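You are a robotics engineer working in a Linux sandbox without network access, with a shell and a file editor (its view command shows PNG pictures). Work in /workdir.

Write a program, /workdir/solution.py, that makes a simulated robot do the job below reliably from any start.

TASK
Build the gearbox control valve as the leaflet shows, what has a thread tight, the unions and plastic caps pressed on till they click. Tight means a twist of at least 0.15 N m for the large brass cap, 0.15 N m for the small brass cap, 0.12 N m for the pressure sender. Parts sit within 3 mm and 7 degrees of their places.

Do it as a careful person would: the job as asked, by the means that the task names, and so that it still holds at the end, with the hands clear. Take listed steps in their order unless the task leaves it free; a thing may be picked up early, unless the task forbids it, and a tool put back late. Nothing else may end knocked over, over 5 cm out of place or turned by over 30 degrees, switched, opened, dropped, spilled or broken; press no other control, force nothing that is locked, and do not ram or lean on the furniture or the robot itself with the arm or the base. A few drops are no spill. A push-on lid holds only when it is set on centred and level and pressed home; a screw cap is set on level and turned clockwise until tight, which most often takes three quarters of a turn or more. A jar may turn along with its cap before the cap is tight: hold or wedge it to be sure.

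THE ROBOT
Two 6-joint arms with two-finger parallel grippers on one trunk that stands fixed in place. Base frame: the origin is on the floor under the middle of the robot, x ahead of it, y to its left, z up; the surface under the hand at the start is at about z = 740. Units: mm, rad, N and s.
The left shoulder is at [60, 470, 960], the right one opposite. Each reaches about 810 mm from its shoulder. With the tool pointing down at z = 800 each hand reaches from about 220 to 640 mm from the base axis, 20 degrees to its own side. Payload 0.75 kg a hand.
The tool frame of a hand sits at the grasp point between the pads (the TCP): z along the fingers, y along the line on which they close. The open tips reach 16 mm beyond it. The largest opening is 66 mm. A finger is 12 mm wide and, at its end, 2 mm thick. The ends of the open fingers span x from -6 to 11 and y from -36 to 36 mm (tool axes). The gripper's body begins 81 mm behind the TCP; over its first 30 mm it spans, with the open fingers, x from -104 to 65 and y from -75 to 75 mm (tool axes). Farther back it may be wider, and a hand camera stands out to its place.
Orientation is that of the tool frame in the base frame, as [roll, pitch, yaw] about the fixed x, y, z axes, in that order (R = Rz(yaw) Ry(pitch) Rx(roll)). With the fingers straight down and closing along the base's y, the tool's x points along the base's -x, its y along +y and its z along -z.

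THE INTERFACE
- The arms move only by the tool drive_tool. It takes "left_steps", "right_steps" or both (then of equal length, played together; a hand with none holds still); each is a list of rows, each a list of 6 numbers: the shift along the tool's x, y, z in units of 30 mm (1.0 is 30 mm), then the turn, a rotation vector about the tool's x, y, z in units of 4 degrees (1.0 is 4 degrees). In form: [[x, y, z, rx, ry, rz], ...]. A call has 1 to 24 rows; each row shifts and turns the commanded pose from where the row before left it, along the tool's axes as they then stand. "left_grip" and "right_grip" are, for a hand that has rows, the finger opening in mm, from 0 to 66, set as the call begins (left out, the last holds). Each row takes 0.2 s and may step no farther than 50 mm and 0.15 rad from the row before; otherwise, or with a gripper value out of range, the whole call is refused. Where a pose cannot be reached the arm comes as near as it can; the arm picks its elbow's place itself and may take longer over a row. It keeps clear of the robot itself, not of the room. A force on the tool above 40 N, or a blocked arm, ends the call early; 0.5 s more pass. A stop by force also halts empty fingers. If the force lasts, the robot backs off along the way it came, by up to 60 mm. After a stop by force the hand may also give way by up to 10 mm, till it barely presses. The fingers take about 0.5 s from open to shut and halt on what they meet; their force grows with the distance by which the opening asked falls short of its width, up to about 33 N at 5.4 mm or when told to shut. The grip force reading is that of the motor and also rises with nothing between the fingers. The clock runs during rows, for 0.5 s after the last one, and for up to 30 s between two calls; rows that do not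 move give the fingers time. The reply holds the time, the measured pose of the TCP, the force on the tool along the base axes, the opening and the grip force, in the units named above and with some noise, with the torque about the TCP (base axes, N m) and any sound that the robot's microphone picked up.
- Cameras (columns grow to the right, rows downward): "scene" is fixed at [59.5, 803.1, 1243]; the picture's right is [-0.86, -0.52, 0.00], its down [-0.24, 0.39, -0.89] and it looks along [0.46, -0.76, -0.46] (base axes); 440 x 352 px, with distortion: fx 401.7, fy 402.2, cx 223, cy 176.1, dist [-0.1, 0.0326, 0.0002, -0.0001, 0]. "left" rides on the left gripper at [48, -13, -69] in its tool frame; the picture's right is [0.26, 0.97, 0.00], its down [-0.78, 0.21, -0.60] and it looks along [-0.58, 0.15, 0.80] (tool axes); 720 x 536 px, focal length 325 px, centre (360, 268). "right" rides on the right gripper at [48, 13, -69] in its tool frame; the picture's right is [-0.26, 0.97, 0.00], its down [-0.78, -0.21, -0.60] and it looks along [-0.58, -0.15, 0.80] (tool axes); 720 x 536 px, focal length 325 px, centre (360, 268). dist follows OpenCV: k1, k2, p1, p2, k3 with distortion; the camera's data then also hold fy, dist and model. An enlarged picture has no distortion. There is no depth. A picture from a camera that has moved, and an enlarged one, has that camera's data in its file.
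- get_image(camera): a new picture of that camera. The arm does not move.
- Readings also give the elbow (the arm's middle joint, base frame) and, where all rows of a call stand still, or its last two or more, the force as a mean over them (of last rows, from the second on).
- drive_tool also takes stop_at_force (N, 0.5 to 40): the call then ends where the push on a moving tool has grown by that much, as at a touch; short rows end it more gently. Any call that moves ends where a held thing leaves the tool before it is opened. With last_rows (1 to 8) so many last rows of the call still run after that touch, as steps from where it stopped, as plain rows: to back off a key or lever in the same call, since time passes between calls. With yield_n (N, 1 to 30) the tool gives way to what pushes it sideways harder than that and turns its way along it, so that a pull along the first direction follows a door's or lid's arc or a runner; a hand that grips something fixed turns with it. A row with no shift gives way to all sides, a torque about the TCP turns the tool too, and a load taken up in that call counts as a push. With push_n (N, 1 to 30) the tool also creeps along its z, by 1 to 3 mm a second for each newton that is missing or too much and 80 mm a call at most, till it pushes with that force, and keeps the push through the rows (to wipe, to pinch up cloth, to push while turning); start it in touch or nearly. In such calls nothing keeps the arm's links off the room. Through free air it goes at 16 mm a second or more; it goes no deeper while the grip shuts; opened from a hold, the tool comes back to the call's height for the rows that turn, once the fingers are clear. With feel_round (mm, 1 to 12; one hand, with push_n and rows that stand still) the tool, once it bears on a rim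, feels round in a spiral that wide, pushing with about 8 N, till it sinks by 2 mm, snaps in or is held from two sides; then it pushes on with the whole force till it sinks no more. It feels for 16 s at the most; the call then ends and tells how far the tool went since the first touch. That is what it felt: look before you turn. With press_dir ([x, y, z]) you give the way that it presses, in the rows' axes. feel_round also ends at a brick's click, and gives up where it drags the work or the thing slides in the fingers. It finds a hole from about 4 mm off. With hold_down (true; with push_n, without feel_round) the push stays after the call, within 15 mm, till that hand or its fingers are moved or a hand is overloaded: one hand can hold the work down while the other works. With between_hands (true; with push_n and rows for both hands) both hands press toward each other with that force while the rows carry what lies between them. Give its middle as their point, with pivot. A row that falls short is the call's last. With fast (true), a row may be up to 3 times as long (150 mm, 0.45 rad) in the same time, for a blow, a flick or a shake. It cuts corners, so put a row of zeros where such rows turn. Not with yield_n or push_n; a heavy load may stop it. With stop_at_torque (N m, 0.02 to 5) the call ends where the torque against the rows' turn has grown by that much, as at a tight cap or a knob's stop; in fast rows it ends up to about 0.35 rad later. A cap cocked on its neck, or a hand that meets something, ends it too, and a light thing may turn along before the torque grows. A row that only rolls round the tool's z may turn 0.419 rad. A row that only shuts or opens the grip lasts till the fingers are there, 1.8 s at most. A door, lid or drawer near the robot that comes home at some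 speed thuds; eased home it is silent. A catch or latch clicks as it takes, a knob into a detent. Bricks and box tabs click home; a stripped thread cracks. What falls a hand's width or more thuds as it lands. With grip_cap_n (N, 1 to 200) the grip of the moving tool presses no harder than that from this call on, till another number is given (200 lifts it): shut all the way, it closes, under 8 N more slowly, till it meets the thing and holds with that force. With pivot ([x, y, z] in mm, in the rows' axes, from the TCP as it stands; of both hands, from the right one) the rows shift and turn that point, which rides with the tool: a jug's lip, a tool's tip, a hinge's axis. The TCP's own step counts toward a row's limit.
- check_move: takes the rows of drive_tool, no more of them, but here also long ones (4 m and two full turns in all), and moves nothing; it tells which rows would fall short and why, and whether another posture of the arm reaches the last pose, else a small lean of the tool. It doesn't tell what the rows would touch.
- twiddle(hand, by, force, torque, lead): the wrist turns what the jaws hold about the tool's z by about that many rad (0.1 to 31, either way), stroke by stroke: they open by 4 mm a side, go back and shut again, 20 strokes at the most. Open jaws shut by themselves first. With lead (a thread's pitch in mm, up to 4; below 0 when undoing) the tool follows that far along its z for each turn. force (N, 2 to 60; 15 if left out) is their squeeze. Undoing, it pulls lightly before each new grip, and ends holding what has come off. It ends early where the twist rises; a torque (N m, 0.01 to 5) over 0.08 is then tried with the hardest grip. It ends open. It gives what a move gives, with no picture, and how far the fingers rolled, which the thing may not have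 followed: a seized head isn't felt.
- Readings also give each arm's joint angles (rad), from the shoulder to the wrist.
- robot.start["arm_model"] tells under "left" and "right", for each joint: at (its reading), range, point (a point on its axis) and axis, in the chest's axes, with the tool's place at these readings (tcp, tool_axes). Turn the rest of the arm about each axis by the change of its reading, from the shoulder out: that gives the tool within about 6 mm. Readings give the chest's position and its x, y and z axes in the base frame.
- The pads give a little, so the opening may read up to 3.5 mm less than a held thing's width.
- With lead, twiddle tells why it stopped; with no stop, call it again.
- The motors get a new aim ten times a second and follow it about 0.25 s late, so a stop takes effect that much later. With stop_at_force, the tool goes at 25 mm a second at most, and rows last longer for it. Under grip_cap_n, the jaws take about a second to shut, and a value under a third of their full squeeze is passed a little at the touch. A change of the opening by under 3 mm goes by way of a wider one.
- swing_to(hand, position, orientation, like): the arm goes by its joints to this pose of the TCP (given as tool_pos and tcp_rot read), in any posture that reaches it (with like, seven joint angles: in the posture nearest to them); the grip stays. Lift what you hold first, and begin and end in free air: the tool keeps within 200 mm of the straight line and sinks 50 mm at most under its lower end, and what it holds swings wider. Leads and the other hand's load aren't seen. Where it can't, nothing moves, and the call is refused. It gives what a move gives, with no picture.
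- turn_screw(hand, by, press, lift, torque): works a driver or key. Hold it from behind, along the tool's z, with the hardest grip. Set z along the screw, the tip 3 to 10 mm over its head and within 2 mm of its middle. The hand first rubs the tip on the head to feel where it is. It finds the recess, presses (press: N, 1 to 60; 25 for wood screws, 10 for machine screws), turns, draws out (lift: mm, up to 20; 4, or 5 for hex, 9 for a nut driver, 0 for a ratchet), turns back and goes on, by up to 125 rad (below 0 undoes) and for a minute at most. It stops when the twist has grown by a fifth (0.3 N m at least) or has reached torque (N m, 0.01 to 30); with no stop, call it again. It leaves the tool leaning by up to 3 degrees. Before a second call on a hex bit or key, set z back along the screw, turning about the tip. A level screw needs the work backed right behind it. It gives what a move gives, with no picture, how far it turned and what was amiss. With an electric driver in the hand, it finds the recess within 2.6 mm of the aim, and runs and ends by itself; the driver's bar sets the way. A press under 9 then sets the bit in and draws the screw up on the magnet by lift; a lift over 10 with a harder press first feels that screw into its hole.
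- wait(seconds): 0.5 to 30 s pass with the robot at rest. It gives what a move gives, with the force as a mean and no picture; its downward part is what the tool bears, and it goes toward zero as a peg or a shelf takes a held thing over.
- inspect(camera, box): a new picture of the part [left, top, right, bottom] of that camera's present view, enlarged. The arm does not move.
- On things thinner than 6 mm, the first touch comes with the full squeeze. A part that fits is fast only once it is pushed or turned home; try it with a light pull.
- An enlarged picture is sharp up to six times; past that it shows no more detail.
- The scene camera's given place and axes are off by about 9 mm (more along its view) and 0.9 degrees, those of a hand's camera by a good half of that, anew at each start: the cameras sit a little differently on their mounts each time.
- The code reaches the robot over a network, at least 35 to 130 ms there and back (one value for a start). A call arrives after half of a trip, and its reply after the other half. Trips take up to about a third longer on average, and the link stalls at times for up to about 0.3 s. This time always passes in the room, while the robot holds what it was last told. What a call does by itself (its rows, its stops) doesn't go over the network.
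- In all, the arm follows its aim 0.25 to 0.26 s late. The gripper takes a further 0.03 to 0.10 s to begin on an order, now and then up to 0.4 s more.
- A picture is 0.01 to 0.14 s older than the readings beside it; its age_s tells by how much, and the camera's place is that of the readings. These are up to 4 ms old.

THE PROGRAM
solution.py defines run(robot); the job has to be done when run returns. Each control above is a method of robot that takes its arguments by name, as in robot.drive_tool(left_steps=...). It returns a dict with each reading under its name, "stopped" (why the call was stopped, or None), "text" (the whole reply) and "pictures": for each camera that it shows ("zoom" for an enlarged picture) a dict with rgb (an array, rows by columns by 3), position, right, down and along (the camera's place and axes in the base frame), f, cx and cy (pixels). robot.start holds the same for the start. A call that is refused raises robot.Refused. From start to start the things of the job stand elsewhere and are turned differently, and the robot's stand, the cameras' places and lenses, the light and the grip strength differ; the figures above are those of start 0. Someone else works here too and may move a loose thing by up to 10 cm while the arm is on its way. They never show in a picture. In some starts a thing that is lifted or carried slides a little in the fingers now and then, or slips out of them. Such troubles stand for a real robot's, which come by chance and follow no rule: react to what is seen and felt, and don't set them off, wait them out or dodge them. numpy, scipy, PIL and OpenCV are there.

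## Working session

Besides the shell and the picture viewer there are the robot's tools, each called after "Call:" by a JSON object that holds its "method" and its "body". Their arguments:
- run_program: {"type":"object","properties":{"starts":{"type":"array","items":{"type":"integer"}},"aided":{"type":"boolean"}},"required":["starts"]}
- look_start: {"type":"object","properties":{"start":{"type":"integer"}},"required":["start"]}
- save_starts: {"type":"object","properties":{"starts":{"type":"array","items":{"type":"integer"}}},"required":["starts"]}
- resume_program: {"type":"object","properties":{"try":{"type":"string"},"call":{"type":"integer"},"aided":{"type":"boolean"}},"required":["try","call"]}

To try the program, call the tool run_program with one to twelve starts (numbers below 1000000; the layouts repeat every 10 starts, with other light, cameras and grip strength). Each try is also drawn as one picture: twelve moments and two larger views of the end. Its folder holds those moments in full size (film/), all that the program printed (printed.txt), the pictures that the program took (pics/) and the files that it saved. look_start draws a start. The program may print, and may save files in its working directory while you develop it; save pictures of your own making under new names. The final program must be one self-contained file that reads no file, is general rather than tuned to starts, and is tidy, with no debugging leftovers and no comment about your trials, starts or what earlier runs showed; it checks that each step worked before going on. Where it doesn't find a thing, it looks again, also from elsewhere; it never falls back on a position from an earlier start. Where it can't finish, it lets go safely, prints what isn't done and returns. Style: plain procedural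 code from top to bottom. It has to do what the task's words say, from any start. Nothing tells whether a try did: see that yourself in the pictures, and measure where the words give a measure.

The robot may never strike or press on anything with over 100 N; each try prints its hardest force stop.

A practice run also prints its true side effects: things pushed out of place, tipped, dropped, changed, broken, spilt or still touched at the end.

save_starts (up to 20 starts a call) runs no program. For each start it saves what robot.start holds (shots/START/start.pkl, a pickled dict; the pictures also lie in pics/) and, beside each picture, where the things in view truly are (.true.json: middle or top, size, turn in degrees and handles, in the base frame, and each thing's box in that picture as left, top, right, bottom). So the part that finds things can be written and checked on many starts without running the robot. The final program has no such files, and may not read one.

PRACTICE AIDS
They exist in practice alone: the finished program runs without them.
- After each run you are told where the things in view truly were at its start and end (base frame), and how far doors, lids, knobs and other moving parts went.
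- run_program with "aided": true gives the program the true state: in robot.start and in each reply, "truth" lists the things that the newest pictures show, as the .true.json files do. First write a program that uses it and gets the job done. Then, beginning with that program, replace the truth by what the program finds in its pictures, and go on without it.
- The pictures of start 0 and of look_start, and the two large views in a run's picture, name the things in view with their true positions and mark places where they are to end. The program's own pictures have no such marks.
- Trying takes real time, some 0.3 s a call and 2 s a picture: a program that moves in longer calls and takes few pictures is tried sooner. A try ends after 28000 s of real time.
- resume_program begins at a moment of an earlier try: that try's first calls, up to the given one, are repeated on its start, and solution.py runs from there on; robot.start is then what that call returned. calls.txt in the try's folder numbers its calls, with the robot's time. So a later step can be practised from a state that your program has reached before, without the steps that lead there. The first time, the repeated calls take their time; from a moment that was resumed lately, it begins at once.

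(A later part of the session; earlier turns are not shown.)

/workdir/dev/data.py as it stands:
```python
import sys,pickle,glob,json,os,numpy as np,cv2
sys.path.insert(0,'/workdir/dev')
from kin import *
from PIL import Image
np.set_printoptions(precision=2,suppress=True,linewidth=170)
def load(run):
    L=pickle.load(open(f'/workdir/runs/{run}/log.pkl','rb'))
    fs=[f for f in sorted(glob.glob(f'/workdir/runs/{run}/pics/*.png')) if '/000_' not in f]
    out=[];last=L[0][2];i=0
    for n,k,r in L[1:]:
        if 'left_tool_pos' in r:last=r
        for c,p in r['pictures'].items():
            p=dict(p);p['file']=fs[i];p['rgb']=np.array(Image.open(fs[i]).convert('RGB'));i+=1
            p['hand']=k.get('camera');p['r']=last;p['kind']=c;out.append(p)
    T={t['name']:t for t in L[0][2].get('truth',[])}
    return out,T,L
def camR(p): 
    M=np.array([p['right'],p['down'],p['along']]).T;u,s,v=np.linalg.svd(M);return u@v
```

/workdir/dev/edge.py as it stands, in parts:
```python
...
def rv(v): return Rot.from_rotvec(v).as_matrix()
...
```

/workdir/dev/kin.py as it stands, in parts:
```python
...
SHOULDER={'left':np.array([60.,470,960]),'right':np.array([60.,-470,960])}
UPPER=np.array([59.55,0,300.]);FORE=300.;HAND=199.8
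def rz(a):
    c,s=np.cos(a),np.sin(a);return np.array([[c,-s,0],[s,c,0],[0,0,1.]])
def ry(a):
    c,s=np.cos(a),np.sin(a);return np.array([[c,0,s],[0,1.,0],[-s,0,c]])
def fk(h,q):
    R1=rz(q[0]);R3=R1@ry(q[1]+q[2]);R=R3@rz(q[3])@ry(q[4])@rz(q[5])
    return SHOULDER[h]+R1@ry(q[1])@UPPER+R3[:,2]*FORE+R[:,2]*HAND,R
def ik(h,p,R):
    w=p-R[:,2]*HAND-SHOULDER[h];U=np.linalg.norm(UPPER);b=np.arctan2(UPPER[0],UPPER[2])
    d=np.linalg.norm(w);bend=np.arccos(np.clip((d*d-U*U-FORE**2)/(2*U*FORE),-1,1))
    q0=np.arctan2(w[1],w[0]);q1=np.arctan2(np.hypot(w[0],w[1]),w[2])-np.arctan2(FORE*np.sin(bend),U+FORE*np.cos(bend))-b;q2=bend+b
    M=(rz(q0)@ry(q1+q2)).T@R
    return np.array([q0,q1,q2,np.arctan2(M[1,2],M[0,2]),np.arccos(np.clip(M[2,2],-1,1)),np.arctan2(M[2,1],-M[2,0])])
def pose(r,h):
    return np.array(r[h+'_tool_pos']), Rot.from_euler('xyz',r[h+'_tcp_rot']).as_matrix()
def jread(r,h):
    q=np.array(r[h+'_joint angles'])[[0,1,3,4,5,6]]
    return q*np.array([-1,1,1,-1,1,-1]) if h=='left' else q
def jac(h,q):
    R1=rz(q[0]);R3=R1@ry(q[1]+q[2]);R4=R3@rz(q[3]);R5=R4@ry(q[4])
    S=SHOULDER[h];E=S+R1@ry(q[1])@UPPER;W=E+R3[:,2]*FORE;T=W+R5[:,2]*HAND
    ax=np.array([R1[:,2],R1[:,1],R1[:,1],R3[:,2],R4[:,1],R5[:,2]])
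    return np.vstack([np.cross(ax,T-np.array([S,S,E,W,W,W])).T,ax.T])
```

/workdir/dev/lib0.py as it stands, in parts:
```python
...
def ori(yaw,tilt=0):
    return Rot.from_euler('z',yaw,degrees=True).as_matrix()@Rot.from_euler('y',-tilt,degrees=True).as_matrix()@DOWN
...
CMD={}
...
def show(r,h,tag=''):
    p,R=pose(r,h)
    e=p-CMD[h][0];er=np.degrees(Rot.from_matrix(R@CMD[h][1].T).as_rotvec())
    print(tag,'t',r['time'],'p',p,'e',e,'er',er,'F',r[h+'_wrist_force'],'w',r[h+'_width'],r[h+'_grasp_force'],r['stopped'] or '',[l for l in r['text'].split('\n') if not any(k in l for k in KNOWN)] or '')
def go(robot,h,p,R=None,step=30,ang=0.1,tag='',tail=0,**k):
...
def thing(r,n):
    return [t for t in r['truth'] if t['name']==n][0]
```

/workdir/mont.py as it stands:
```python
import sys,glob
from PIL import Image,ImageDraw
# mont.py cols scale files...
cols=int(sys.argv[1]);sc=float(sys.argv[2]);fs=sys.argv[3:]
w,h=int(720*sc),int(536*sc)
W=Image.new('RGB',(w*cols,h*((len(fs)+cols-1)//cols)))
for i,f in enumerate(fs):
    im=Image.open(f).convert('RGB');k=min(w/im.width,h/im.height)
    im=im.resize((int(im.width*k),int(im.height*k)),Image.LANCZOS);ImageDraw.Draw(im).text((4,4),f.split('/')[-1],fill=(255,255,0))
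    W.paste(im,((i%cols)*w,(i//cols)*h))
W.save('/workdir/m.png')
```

View /workdir/m.png

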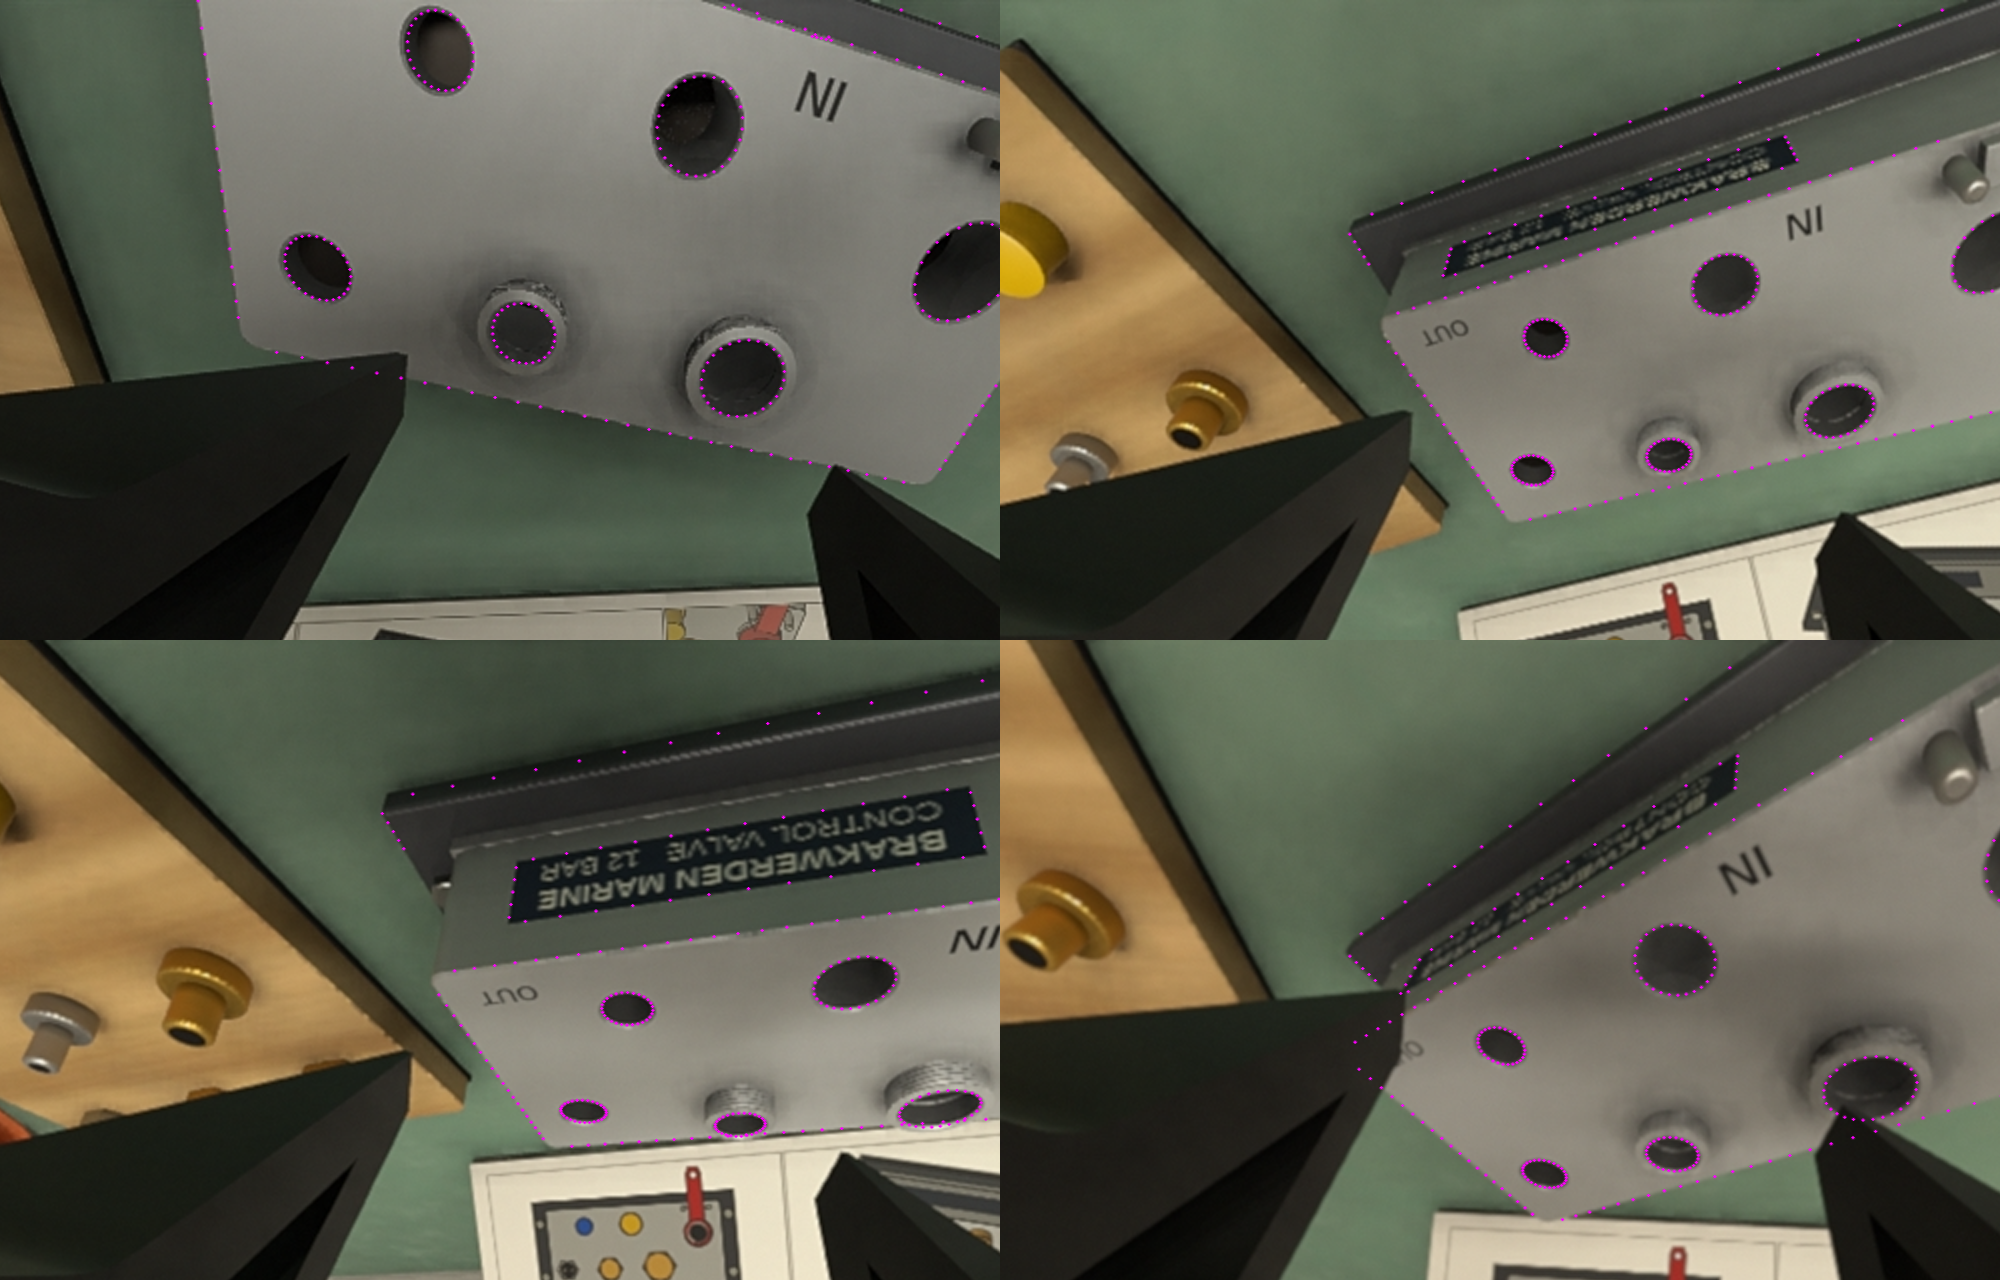

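```bash
cd /workdir; cat > dev/an3.py <<'E'
from edge import *
g,out,st=pickle.load(open('ba1.pkl','rb'))
S=95/93.92
for run in('006_start0','006_start4','006_start6'):
    D=[]
    for (p,Rc,tc,rn,Rb,cb),s in zip(out,st):
        if rn!=run or s[0]<150:continue
        t=(tc-[0,0,795])*S+[0,0,788];Rt=Rb@Rc;t=Rb@t+cb
        pp,R=pose(p['r'],'left');D.append((Rt,t,camR(p),p['position'],pp,R,jread(p['r'],'left'),p['r']))
    Rm=Rot.from_matrix([d[5].T@d[2] for d in D]).mean().as_matrix();tm=np.mean([d[5].T@(d[3]-d[4]) for d in D],0)
    print(run,'mount',tm,np.std([d[5].T@(d[3]-d[4]) for d in D],0))
    for d in D:
        Rr=d[2]@Rm.T;pr=d[3]-Rr@tm;q=ik('left',pr,Rr)
        Rt=d[0]@Rm.T;pt=d[1]-Rt@tm;qt=ik('left',pt,Rt)
        if run!='006_start6':print('q',q,'dp',pt-pr,'dR tool',np.degrees(Rot.from_matrix(Rr.T@Rt).as_rotvec()),'dq',np.degrees(qt-q))
E
cd dev; python3 an3.py
```

```text
006_start0 mount [ 47.78 -13.49 -69.16] [0.22 0.16 0.18]
q [-0.56  0.3   2.05 -0.41  0.17  0.49] dp [-5.89  0.68 -4.69] dR tool [-0.52 -0.38  2.97] dq [-0.68 -0.14  1.74  0.03 -2.24  2.49]
q [-0.69  0.88  0.77  0.01  1.47 -0.43] dp [ 0.49 -0.48 -3.15] dR tool [-2.04 -1.54  0.95] dq [-0.88 -0.3   1.24  2.54 -1.44 -0.26]
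q [-0.58  0.49  1.63 -0.14  0.77  0.42] dp [-2.33  2.46 -4.54] dR tool [-1.59 -0.15  2.39] dq [-0.55 -0.43  1.83  2.06 -2.23  0.47]
q [-0.77  0.53  1.33  0.03  1.09 -0.15] dp [-0.89  1.34 -3.98] dR tool [-1.83 -1.2   1.93] dq [-0.77 -0.64  2.07  2.47 -2.3  -0.07]
q [-0.59  0.53  1.38 -0.06  1.08  0.3 ] dp [-1.62  2.09 -3.69] dR tool [-2.14 -0.22  1.88] dq [-0.72 -0.74  2.06  2.37 -2.2   0.05]
q [-0.86  0.45  1.68  0.35  0.58 -0.62] dp [-3.66 -0.6  -4.16] dR tool [-0.46 -1.34  2.9 ] dq [-0.8  -0.16  1.75  3.67 -2.04 -1.22]
q [-0.73  0.6   1.21  0.02  1.29 -0.32] dp [-0.33  1.19 -3.49] dR tool [-1.82 -1.61  1.47] dq [-0.8  -0.72  2.04  2.4  -2.24 -0.1 ]
q [-0.76  0.55  1.46  0.09  0.83 -0.24] dp [-1.63  0.69 -3.86] dR tool [-1.39 -1.21  2.42] dq [-0.73 -0.38  1.79  2.71 -2.17 -0.25]
q [-0.55  0.26  2.02 -0.37  0.42  0.6 ] dp [-4.14  2.21 -5.24] dR tool [-0.81 -0.01  2.76] dq [-0.48 -0.15  1.57  0.99 -1.94  1.62]
q [-0.96  0.55  1.58  0.64  0.68 -1.18] dp [-3.59 -2.17 -3.54] dR tool [ 0.2  -1.68  2.9 ] dq [-0.86 -0.01  1.55  3.92 -1.56 -1.49]
q [-0.91  0.64  1.41  0.42  0.75 -0.89] dp [-2.65 -1.31 -3.31] dR tool [-0.26 -1.8   2.75] dq [-0.79 -0.22  1.77  3.45 -2.   -0.96]
q [-0.56  0.37  1.99 -0.86  0.29  1.15] dp [-5.06  2.82 -6.16] dR tool [-0.72  0.44  2.86] dq [-0.48 -0.01  1.49 -1.06 -1.71  3.8 ]
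q [-0.7   0.82  0.79  0.01  1.51 -0.35] dp [-0.09 -0.   -3.07] dR tool [-2.14 -1.86  0.88] dq [-0.95 -1.09  2.69  2.69 -2.57 -0.36]
q [-0.78  0.42  1.82  0.39  0.52 -0.71] dp [-3.98 -1.26 -3.61] dR tool [-0.33 -1.24  2.91] dq [-0.86 -0.08  1.51  3.84 -1.74 -1.51]
q [-0.66  0.65  1.32  0.06  0.95 -0.23] dp [-1.59  0.96 -3.15] dR tool [-1.57 -1.29  2.17] dq [-0.73 -0.61  2.02  2.56 -2.24 -0.15]
q [-0.79  0.74  1.17  0.12  1.01 -0.42] dp [-0.82  0.62 -3.19] dR tool [-1.21 -1.58  2.19] dq [-0.65 -0.59  2.06  2.39 -2.32  0.08]
q [-0.62  0.55  1.52  0.04  0.87 -0.11] dp [-2.    1.12 -3.3 ] dR tool [-1.55 -1.06  2.28] dq [-0.73 -0.52  1.86  2.48 -2.18 -0.12]
q [-0.75  0.6   1.31 -0.01  1.03  0.09] dp [-0.33  1.98 -3.94] dR tool [-1.82 -0.64  2.02] dq [-0.56 -0.52  1.85  2.23 -2.12  0.26]
q [-0.72  0.35  1.84  0.34  0.53 -0.61] dp [-4.32 -1.04 -3.49] dR tool [-0.45 -1.22  2.89] dq [-0.91 -0.24  1.69  3.79 -1.83 -1.47]
006_start4 mount [ 47.88 -13.76 -69.11] [0.29 0.15 0.2 ]
q [-0.54  0.65  1.28 -0.12  0.92  0.38] dp [ -7.11  -0.19 -11.08] dR tool [-3.43  0.29  5.33] dq [-1.76 -0.86  3.89  4.73 -4.19  0.84]
q [-0.71  0.79  0.87  0.03  1.3  -0.15] dp [-6.92 -1.59 -9.53] dR tool [-4.13 -1.93  3.94] dq [-2.17 -2.06  6.01  5.13 -5.1  -0.05]
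q [-0.54  0.8   0.92 -0.05  1.28  0.28] dp [-6.59  0.87 -9.31] dR tool [-4.62 -0.03  4.  ] dq [-1.9  -2.31  6.22  4.99 -5.25  0.48]
q [-0.79  0.65  1.35  0.27  0.71 -0.51] dp [-8.81 -7.41 -8.86] dR tool [-1.54 -2.37  5.99] dq [-2.15  0.09  2.62  6.39 -3.22 -1.41]
q [-0.71  0.73  1.08  0.08  1.   -0.21] dp [-7.45 -3.63 -9.57] dR tool [-3.23 -1.97  5.1 ] dq [-2.12 -0.96  4.24  5.51 -4.23 -0.37]
q [-0.51  0.43  1.74 -0.28  0.51  0.5 ] dp [ -8.9   -3.06 -12.43] dR tool [-1.84  0.09  6.46] dq [-1.8   0.19  2.63  3.95 -3.91  1.68]
q [-0.87  0.74  1.23  0.52  0.8  -1.02] dp [ -8.24 -11.14  -7.23] dR tool [-0.19 -3.33  5.74] dq [-2.19  0.51  1.92  6.4  -2.49 -1.56]
q [-0.83  0.85  1.    0.35  0.92 -0.78] dp [-8.34 -9.01 -7.51] dR tool [-1.22 -3.36  5.38] dq [-2.22 -0.14  2.95  5.99 -3.25 -1.17]
q [-0.52  0.53  1.71 -0.6   0.38  0.87] dp [-10.71  -4.11 -14.04] dR tool [-1.06  0.68  6.55] dq [-1.74  0.57  2.12  1.26 -3.39  4.47]
q [-0.57  0.91  0.82  0.08  1.27 -0.48] dp [-6.67 -5.06 -7.91] dR tool [-3.35 -3.15  4.04] dq [-2.33 -1.6   5.1   5.25 -4.42 -0.43]
q [-0.71  0.6   1.51  0.31  0.64 -0.61] dp [-8.31 -8.72 -8.42] dR tool [-1.26 -2.35  6.18] dq [-2.25  0.34  2.16  6.77 -2.82 -1.87]
q [-0.6   0.92  0.81  0.05  1.19 -0.21] dp [-7.2  -3.58 -8.66] dR tool [-3.85 -2.07  4.35] dq [-2.17 -1.81  5.62  5.33 -4.81 -0.28]
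q [-0.57  0.77  1.12  0.03  1.04 -0.1 ] dp [-6.76 -2.51 -9.15] dR tool [-3.71 -1.55  4.94] dq [-2.05 -0.97  4.05  5.21 -4.11 -0.04]
q [-0.69  0.87  0.82 -0.02  1.24  0.09] dp [-6.39 -0.42 -9.95] dR tool [-4.22 -0.76  4.12] dq [-1.92 -2.01  5.96  4.93 -5.05  0.35]
q [-0.66  0.54  1.54  0.28  0.64 -0.53] dp [-8.27 -8.63 -8.65] dR tool [-1.41 -2.23  6.19] dq [-2.29  0.2   2.42  6.86 -3.   -1.94]
q [-0.53  0.6   1.43 -0.35  0.61  0.62] dp [ -9.17  -2.86 -13.52] dR tool [-2.04  0.57  6.18] dq [-1.71 -0.15  3.03  3.65 -3.99  2.16]
q [-0.68  0.47  1.68  0.04  0.47 -0.05] dp [ -9.55  -6.   -10.85] dR tool [-1.36 -1.07  6.51] dq [-2.01  0.33  2.42  6.27 -3.57 -1.01]
q [-0.6   0.68  1.09  0.01  1.17 -0.03] dp [-6.89 -1.55 -9.26] dR tool [-4.12 -1.36  4.46] dq [-2.15 -1.5   4.83  5.2  -4.46 -0.04]
q [-0.59  0.68  1.28  0.09  0.98 -0.37] dp [-6.71 -4.43 -8.59] dR tool [-2.99 -2.52  5.17] dq [-2.25 -0.58  3.39  5.39 -3.75 -0.47]
q [-0.73  0.83  0.99  0.25  1.09 -0.85] dp [-6.17 -8.27 -7.46] dR tool [-1.6  -3.92  4.72] dq [-2.39 -0.29  3.02  5.61 -3.29 -0.93]
q [-0.75  0.84  0.92  0.26  1.06 -0.68] dp [-6.94 -7.69 -7.64] dR tool [-1.94 -3.38  4.89] dq [-2.24 -0.57  3.58  5.59 -3.6  -0.83]
006_start6 mount [ 48.29 -13.54 -69.2 ] [0.23 0.17 0.21]
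```

```bash
cd /workdir; cat > dev/an4.py <<'E'
from edge import *
g,out,st=pickle.load(open('ba1.pkl','rb'))
S=95/93.92
def grav(q):
    R1=rz(q[0]);R3=R1@ry(q[1]+q[2]);R4=R3@rz(q[3]);R5=R4@ry(q[4])
    E=R1@ry(q[1])@UPPER;W=E+R3[:,2]*FORE
    ms=[(0.8,E/2,1),(0.7,(E+W)/2,2),(0.9,W+R5[:,2]*90,5)]
    ax=[R1[:,2],R1[:,1],R1[:,1],R3[:,2],R4[:,1],R5[:,2]];o=[0*E,0*E,E,W,W,W]
    return np.array([sum(m*np.cross(c-o[j],[0,0,-9.81e-3])@ax[j] for m,c,k in ms if k>=j) for j in range(6)])
DD={}
for run in('006_start0','006_start4','006_start6'):
    D=[]
    for (p,Rc,tc,rn,Rb,cb),s in zip(out,st):
        if rn!=run or s[0]<150:continue
        t=(tc-[0,0,795])*S+[0,0,788]
        pp,R=pose(p['r'],'left');D.append([Rc,t,camR(p),p['position'],pp,R,jread(p['r'],'left'),p['r']])
    Rm=Rot.from_matrix([d[5].T@d[2] for d in D]).mean().as_matrix();tm=np.mean([d[5].T@(d[3]-d[4]) for d in D],0)
    for d in D:
        Rr=d[2]@Rm.T;pr=d[3]-Rr@tm;q=ik('left',pr,Rr);J=jac('left',q);J[:3]/=1000;r=d[7]
        d+=[q,grav(q),J.T@np.r_[r['left_mean force'],r['left_wrist_torque']]]
    o=[o for o in out if o[3]==run][0];DD[run]=(D,Rm,tm,o[4],o[5])
def solve(run,sag,back,blk,verbose=False):
    D,Rm,tm,Rb,cb=DD[run]
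    def res(x):
        e=[]
        for d in D:
            q=d[8]+np.radians(x[:6]+sag*x[16:22]*d[9]+back*x[22:28]*np.tanh(d[10]/np.array([.2,.5,.5,.1,.2,.03])))
            p,R=fk('left',q);Rc=R@rv(np.radians(x[6:9]))@Rm;tc=p+R@(tm+x[9:12])
            B=Rb@rz(np.radians(x[15]));c=cb+x[12:15]
            # compare at a point 130 mm before the camera
            Rt=B@d[0];tt=B@d[1]+c
            e.append(np.r_[(tt+Rt[:,2]*130)-(tc+Rc[:,2]*130),np.degrees(Rot.from_matrix(Rt@Rc.T).as_rotvec())*1.5])
        return np.r_[np.ravel(e),x[:6]*.05,x[6:9]*.5,x[9:12]*.07,x[12:16]*blk,x[16:]*.1]
    s=least_squares(res,np.zeros(28),loss='soft_l1');e=s.fun[:6*len(D)].reshape(-1,6);x=s.x
    print(run,sag,back,'rms',np.sqrt((e**2).mean(0)),'dq',x[:6],'mount',x[6:12],'blk',x[12:16],'\n     sag',x[16:22],'back',x[22:])
    if verbose:print(e)
for run in DD:
    for sag,back in((0,0),(1,0),(1,1)):solve(run,sag,back,np.array([1,1,.3,1]))
E
cd dev; python3 an4.py
```

```text
006_start0 0 0 rms [0.26 0.27 0.37 0.18 0.23 0.22] dq [-0.49 -0.28  0.85  1.99 -0.91  0.71] mount [-0.15 -0.49  0.01  2.53 -0.84 -1.7 ] blk [-0.94  0.71  4.15 -0.19] 
     sag [0. 0. 0. 0. 0. 0.] back [0. 0. 0. 0. 0. 0.]
006_start0 1 0 rms [0.3  0.23 0.31 0.2  0.16 0.23] dq [-0.5   0.43  0.81  1.97 -1.14  0.69] mount [-0.18 -0.63  0.01  2.66 -0.7   0.01] blk [-0.3   0.27  0.29 -0.18] 
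     sag [-0.   -0.05 -0.01  0.27  0.66  0.  ] back [0. 0. 0. 0. 0. 0.]
006_start0 1 1 rms [0.31 0.22 0.3  0.21 0.16 0.22] dq [-0.5   0.45  0.78  1.98 -1.15  0.69] mount [-0.17 -0.66  0.01  2.65 -0.71  0.02] blk [-0.29  0.26  0.21 -0.19] 
     sag [ 0.   -0.05 -0.01  0.47  0.8  -0.  ] back [ 0.    0.01 -0.   -0.04  0.02 -0.05]
006_start4 0 0 rms [0.23 0.2  0.3  0.19 0.19 0.11] dq [-1.66 -0.04  0.47  4.35 -1.1   1.07] mount [-0.38 -0.41  0.02  8.49 -2.85  4.6 ] blk [-0.13  0.09  2.61  0.01] 
     sag [0. 0. 0. 0. 0. 0.] back [0. 0. 0. 0. 0. 0.]
006_start4 1 0 rms [0.24 0.16 0.26 0.17 0.15 0.13] dq [-1.65  0.54 -0.23  4.32 -1.28  1.15] mount [-0.39 -0.53  0.02  8.44 -2.9   5.46] blk [ 0.1  -0.07  0.55 -0.05] 
     sag [-0.   -0.05  0.2   0.57  0.52  0.  ] back [0. 0. 0. 0. 0. 0.]
006_start4 1 1 rms [0.24 0.16 0.25 0.16 0.15 0.13] dq [-1.65  0.55 -0.29  4.33 -1.26  1.13] mount [-0.39 -0.53  0.03  8.4  -2.94  5.44] blk [ 0.13 -0.09  0.57 -0.03] 
     sag [-0.   -0.06  0.21  0.55  0.43  0.  ] back [ 0.01  0.02  0.    0.03 -0.01  0.01]
006_start6 0 0 rms [0.23 0.21 0.4  0.25 0.24 0.07] dq [ 1.12  0.08  0.34 -3.02 -0.49 -4.34] mount [ 0.   -0.35 -0.05  2.11 -0.27 -0.41] blk [ 0.28 -0.27  0.96  0.58] 
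     sag [0. 0. 0. 0. 0. 0.] back [0. 0. 0. 0. 0. 0.]
006_start6 1 0 rms [0.22 0.22 0.4  0.21 0.25 0.1 ] dq [ 1.13 -0.1   0.4  -3.02 -0.52 -4.34] mount [-0.   -0.36 -0.05  2.09 -0.31  0.11] blk [ 0.23 -0.23  0.91  0.58] 
     sag [0.   0.01 0.   0.48 0.18 0.  ] back [0. 0. 0. 0. 0. 0.]
006_start6 1 1 rms [0.2  0.21 0.36 0.21 0.26 0.11] dq [ 1.12 -0.14  0.41 -3.   -0.56 -4.29] mount [ 0.01 -0.35 -0.05  2.06 -0.22  0.29] blk [ 0.21 -0.21  0.78  0.53] 
     sag [0.   0.01 0.01 0.47 0.3  0.  ] back [-0.    0.03 -0.03  0.06  0.07  0.03]
```

```bash
cd /workdir
cat > dev/e4.py <<'E'
def radial(h,p): return np.degrees(np.arctan2(p[1]-SHOULDER[h][1],p[0]-SHOULDER[h][0]))
def wd(h,p,R): return np.linalg.norm(p-R[:,2]*HAND-SHOULDER[h])
def main(robot):
    for h,s in(('left',1),('right',-1)):
        go(robot,h,[330,s*260,850],ori(-s*25,0),tail=2)
        for g in(66,46,30,16,0):
            go(robot,h,CMD[h][0],grip=g,tail=4);robot.get_image(camera=h)
        go(robot,h,[330,s*260,900],grip=66)
    if thing(robot.start,'valve block')['centre'][0]!=495:return
    for t in robot.start['truth']:
        n=t['name']
        if n=='valve block':continue
        h='left' if t['centre'][1]>100 else 'right';s=1 if h=='left' else -1
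        tgt=np.array(t['centre']);R=ori(radial(h,tgt),35)
        p=tgt-R[:,2]*45+[0,0,22]
        go(robot,h,CMD[h][0]+[0,0,30]);go(robot,h,p+[0,0,30],R);go(robot,h,p,R,tail=2)
        c=robot.get_image(camera=h)['pictures'][h];d=tgt-c['position']
        u=360+325*(d@c['right'])/(d@c['along']);v=268+325*(d@c['down'])/(d@c['along'])
        robot.inspect(camera=h,box=[int(u-90),int(v-67),int(u+90),int(v+67)])
        go(robot,h,p+[0,0,40])
E
cat dev/kin.py dev/lib0.py dev/e4.py | sed 's/^    print(tag/    0 and print(tag/' > solution.py
```

```text
(no output)
```

Call:
{"method": "run_program", "body": {"starts": [0,4,6], "aided": true}}

```text
start 0: the program ran to its end; ended at 104 s after 114 calls; force stops 0; side effects: none; picture: runs/007_start0/film.png
truly, at the start (base frame, mm): valve block middle [495.0, 118.0, 774.0], turned -105.0 degrees; selector spool middle [579.0, 439.0, 774.0], turned -100.0 degrees; red selector lever middle [487.0, 455.0, 764.0], turned -100.0 degrees; bronze piston middle [556.0, 309.0, 769.0], turned -100.0 degrees; steel ball middle [426.0, 332.0, 772.0], turned -100.0 degrees; yellow spring middle [503.0, 385.0, 761.0], turned -100.0 degrees; green spring middle [491.0, 320.0, 761.0], turned -100.0 degrees; oil strainer middle [438.0, 397.0, 772.0], turned -100.0 degrees; large brass cap middle [576.0, -106.0, 770.0], turned -101.0 degrees; small brass cap middle [564.0, -171.0, 770.0], turned -101.0 degrees; pressure sender middle [552.0, -236.0, 768.0], turned -101.0 degrees; brass inlet union middle [512.0, -94.0, 765.0], turned -101.0 degrees; steel outlet union middle [499.0, -159.0, 765.0], turned -101.0 degrees; yellow dust cap middle [447.0, -82.0, 767.0], turned -101.0 degrees; blue dust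 cap middle [435.0, -147.0, 767.0], turned -101.0 degrees; black lever cap middle [568.0, 374.0, 766.0], turned -100.0 degrees
truly, at the end (base frame, mm): valve block middle [495.0, 118.0, 774.0], turned -105.0 degrees; selector spool middle [579.0, 439.0, 774.0], turned -100.0 degrees; red selector lever middle [487.0, 455.0, 764.0], turned -100.0 degrees; bronze piston middle [556.0, 309.0, 769.0], turned -100.0 degrees; steel ball middle [426.0, 332.0, 772.0], turned -100.0 degrees; yellow spring middle [503.0, 385.0, 761.0], turned -100.0 degrees; green spring middle [491.0, 320.0, 761.0], turned -100.0 degrees; oil strainer middle [438.0, 397.0, 772.0], turned -100.0 degrees; large brass cap middle [576.0, -106.0, 770.0], turned -101.0 degrees; small brass cap middle [564.0, -171.0, 770.0], turned -101.0 degrees; pressure sender middle [552.0, -236.0, 768.0], turned -101.0 degrees; brass inlet union middle [512.0, -94.0, 765.0], turned -101.0 degrees; steel outlet union middle [499.0, -159.0, 765.0], turned -101.0 degrees; yellow dust cap middle [447.0, -82.0, 767.0], turned -101.0 degrees; blue dust cap middle [435.0, -147.0, 767.0], turned -101.0 degrees; black lever cap middle [568.0, 374.0, 766.0], turned -100.0 degrees

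start 4: the program ran to its end; ended at 25 s after 24 calls; force stops 0; side effects: none; picture: runs/007_start4/film.png
truly, at the start (base frame, mm): valve block middle [565.0, 104.0, 774.0], turned -94.0 degrees; selector spool middle [582.0, 443.0, 774.0], turned -100.0 degrees; red selector lever middle [490.0, 459.0, 764.0], turned -100.0 degrees; bronze piston middle [560.0, 313.0, 769.0], turned -100.0 degrees; steel ball middle [430.0, 335.0, 772.0], turned -100.0 degrees; yellow spring middle [506.0, 389.0, 761.0], turned -100.0 degrees; green spring middle [495.0, 324.0, 761.0], turned -100.0 degrees; oil strainer middle [441.0, 400.0, 772.0], turned -100.0 degrees; large brass cap middle [598.0, -81.0, 770.0], turned -88.0 degrees; small brass cap middle [600.0, -147.0, 770.0], turned -88.0 degrees; pressure sender middle [603.0, -213.0, 768.0], turned -88.0 degrees; brass inlet union middle [532.0, -83.0, 765.0], turned -88.0 degrees; steel outlet union middle [535.0, -149.0, 765.0], turned -88.0 degrees; yellow dust cap middle [466.0, -85.0, 767.0], turned -88.0 degrees; blue dust cap middle [469.0, -151.0, 767.0], turned -88.0 degrees; black lever cap middle [571.0, 378.0, 766.0], turned -100.0 degrees
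truly, at the end (base frame, mm): valve block middle [565.0, 104.0, 774.0], turned -94.0 degrees; selector spool middle [582.0, 443.0, 774.0], turned -100.0 degrees; red selector lever middle [490.0, 459.0, 764.0], turned -100.0 degrees; bronze piston middle [560.0, 313.0, 769.0], turned -100.0 degrees; steel ball middle [430.0, 335.0, 772.0], turned -100.0 degrees; yellow spring middle [506.0, 389.0, 761.0], turned -100.0 degrees; green spring middle [495.0, 324.0, 761.0], turned -100.0 degrees; oil strainer middle [441.0, 400.0, 772.0], turned -100.0 degrees; large brass cap middle [598.0, -81.0, 770.0], turned -88.0 degrees; small brass cap middle [600.0, -147.0, 770.0], turned -88.0 degrees; pressure sender middle [603.0, -213.0, 768.0], turned -88.0 degrees; brass inlet union middle [532.0, -83.0, 765.0], turned -88.0 degrees; steel outlet union middle [535.0, -149.0, 765.0], turned -88.0 degrees; yellow dust cap middle [466.0, -85.0, 767.0], turned -88.0 degrees; blue dust cap middle [469.0, -151.0, 767.0], turned -88.0 degrees; black lever cap middle [571.0, 378.0, 766.0], turned -100.0 degrees

start 6: the program ran to its end; ended at 26 s after 24 calls; force stops 0; side effects: none; picture: runs/007_start6/film.png
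truly, at the start (base frame, mm): valve block middle [548.0, 110.0, 774.0], turned -66.0 degrees; selector spool middle [565.0, 475.0, 774.0], turned -88.0 degrees; red selector lever middle [471.0, 471.0, 764.0], turned -88.0 degrees; bronze piston middle [570.0, 343.0, 769.0], turned -88.0 degrees; steel ball middle [438.0, 338.0, 772.0], turned -88.0 degrees; yellow spring middle [502.0, 406.0, 761.0], turned -88.0 degrees; green spring middle [504.0, 340.0, 761.0], turned -88.0 degrees; oil strainer middle [436.0, 404.0, 772.0], turned -88.0 degrees; large brass cap middle [583.0, -93.0, 770.0], turned -98.0 degrees; small brass cap middle [573.0, -159.0, 770.0], turned -98.0 degrees; pressure sender middle [564.0, -224.0, 768.0], turned -98.0 degrees; brass inlet union middle [518.0, -84.0, 765.0], turned -98.0 degrees; steel outlet union middle [508.0, -149.0, 765.0], turned -98.0 degrees; yellow dust cap middle [452.0, -75.0, 767.0], turned -98.0 degrees; blue dust cap middle [443.0, -140.0, 767.0], turned -98.0 degrees; black lever cap middle [568.0, 409.0, 766.0], turned -88.0 degrees
truly, at the end (base frame, mm): valve block middle [548.0, 110.0, 774.0], turned -66.0 degrees; selector spool middle [565.0, 475.0, 774.0], turned -88.0 degrees; red selector lever middle [471.0, 471.0, 764.0], turned -88.0 degrees; bronze piston middle [570.0, 343.0, 769.0], turned -88.0 degrees; steel ball middle [438.0, 338.0, 772.0], turned -88.0 degrees; yellow spring middle [502.0, 406.0, 761.0], turned -88.0 degrees; green spring middle [504.0, 340.0, 761.0], turned -88.0 degrees; oil strainer middle [436.0, 404.0, 772.0], turned -88.0 degrees; large brass cap middle [583.0, -93.0, 770.0], turned -98.0 degrees; small brass cap middle [573.0, -159.0, 770.0], turned -98.0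 degrees; pressure sender middle [564.0, -224.0, 768.0], turned -98.0 degrees; brass inlet union middle [518.0, -84.0, 765.0], turned -98.0 degrees; steel outlet union middle [508.0, -149.0, 765.0], turned -98.0 degrees; yellow dust cap middle [452.0, -75.0, 767.0], turned -98.0 degrees; blue dust cap middle [443.0, -140.0, 767.0], turned -98.0 degrees; black lever cap middle [568.0, 409.0, 766.0], turned -88.0 degrees
```

```bash
cd /workdir; python3 mont.py 4 0.7 $(ls runs/007_start0/pics/*_zoom.png); cp m.png m2.png;  python3 mont.py 5 0.55 $(ls runs/007_start0/pics/*_{left,right}.png | grep -v 000_ | sort | head -10) $(ls runs/007_start4/pics/*_{left,right}.png | grep -v 000_ | sort | head -10)
```

```text
(no output)
```

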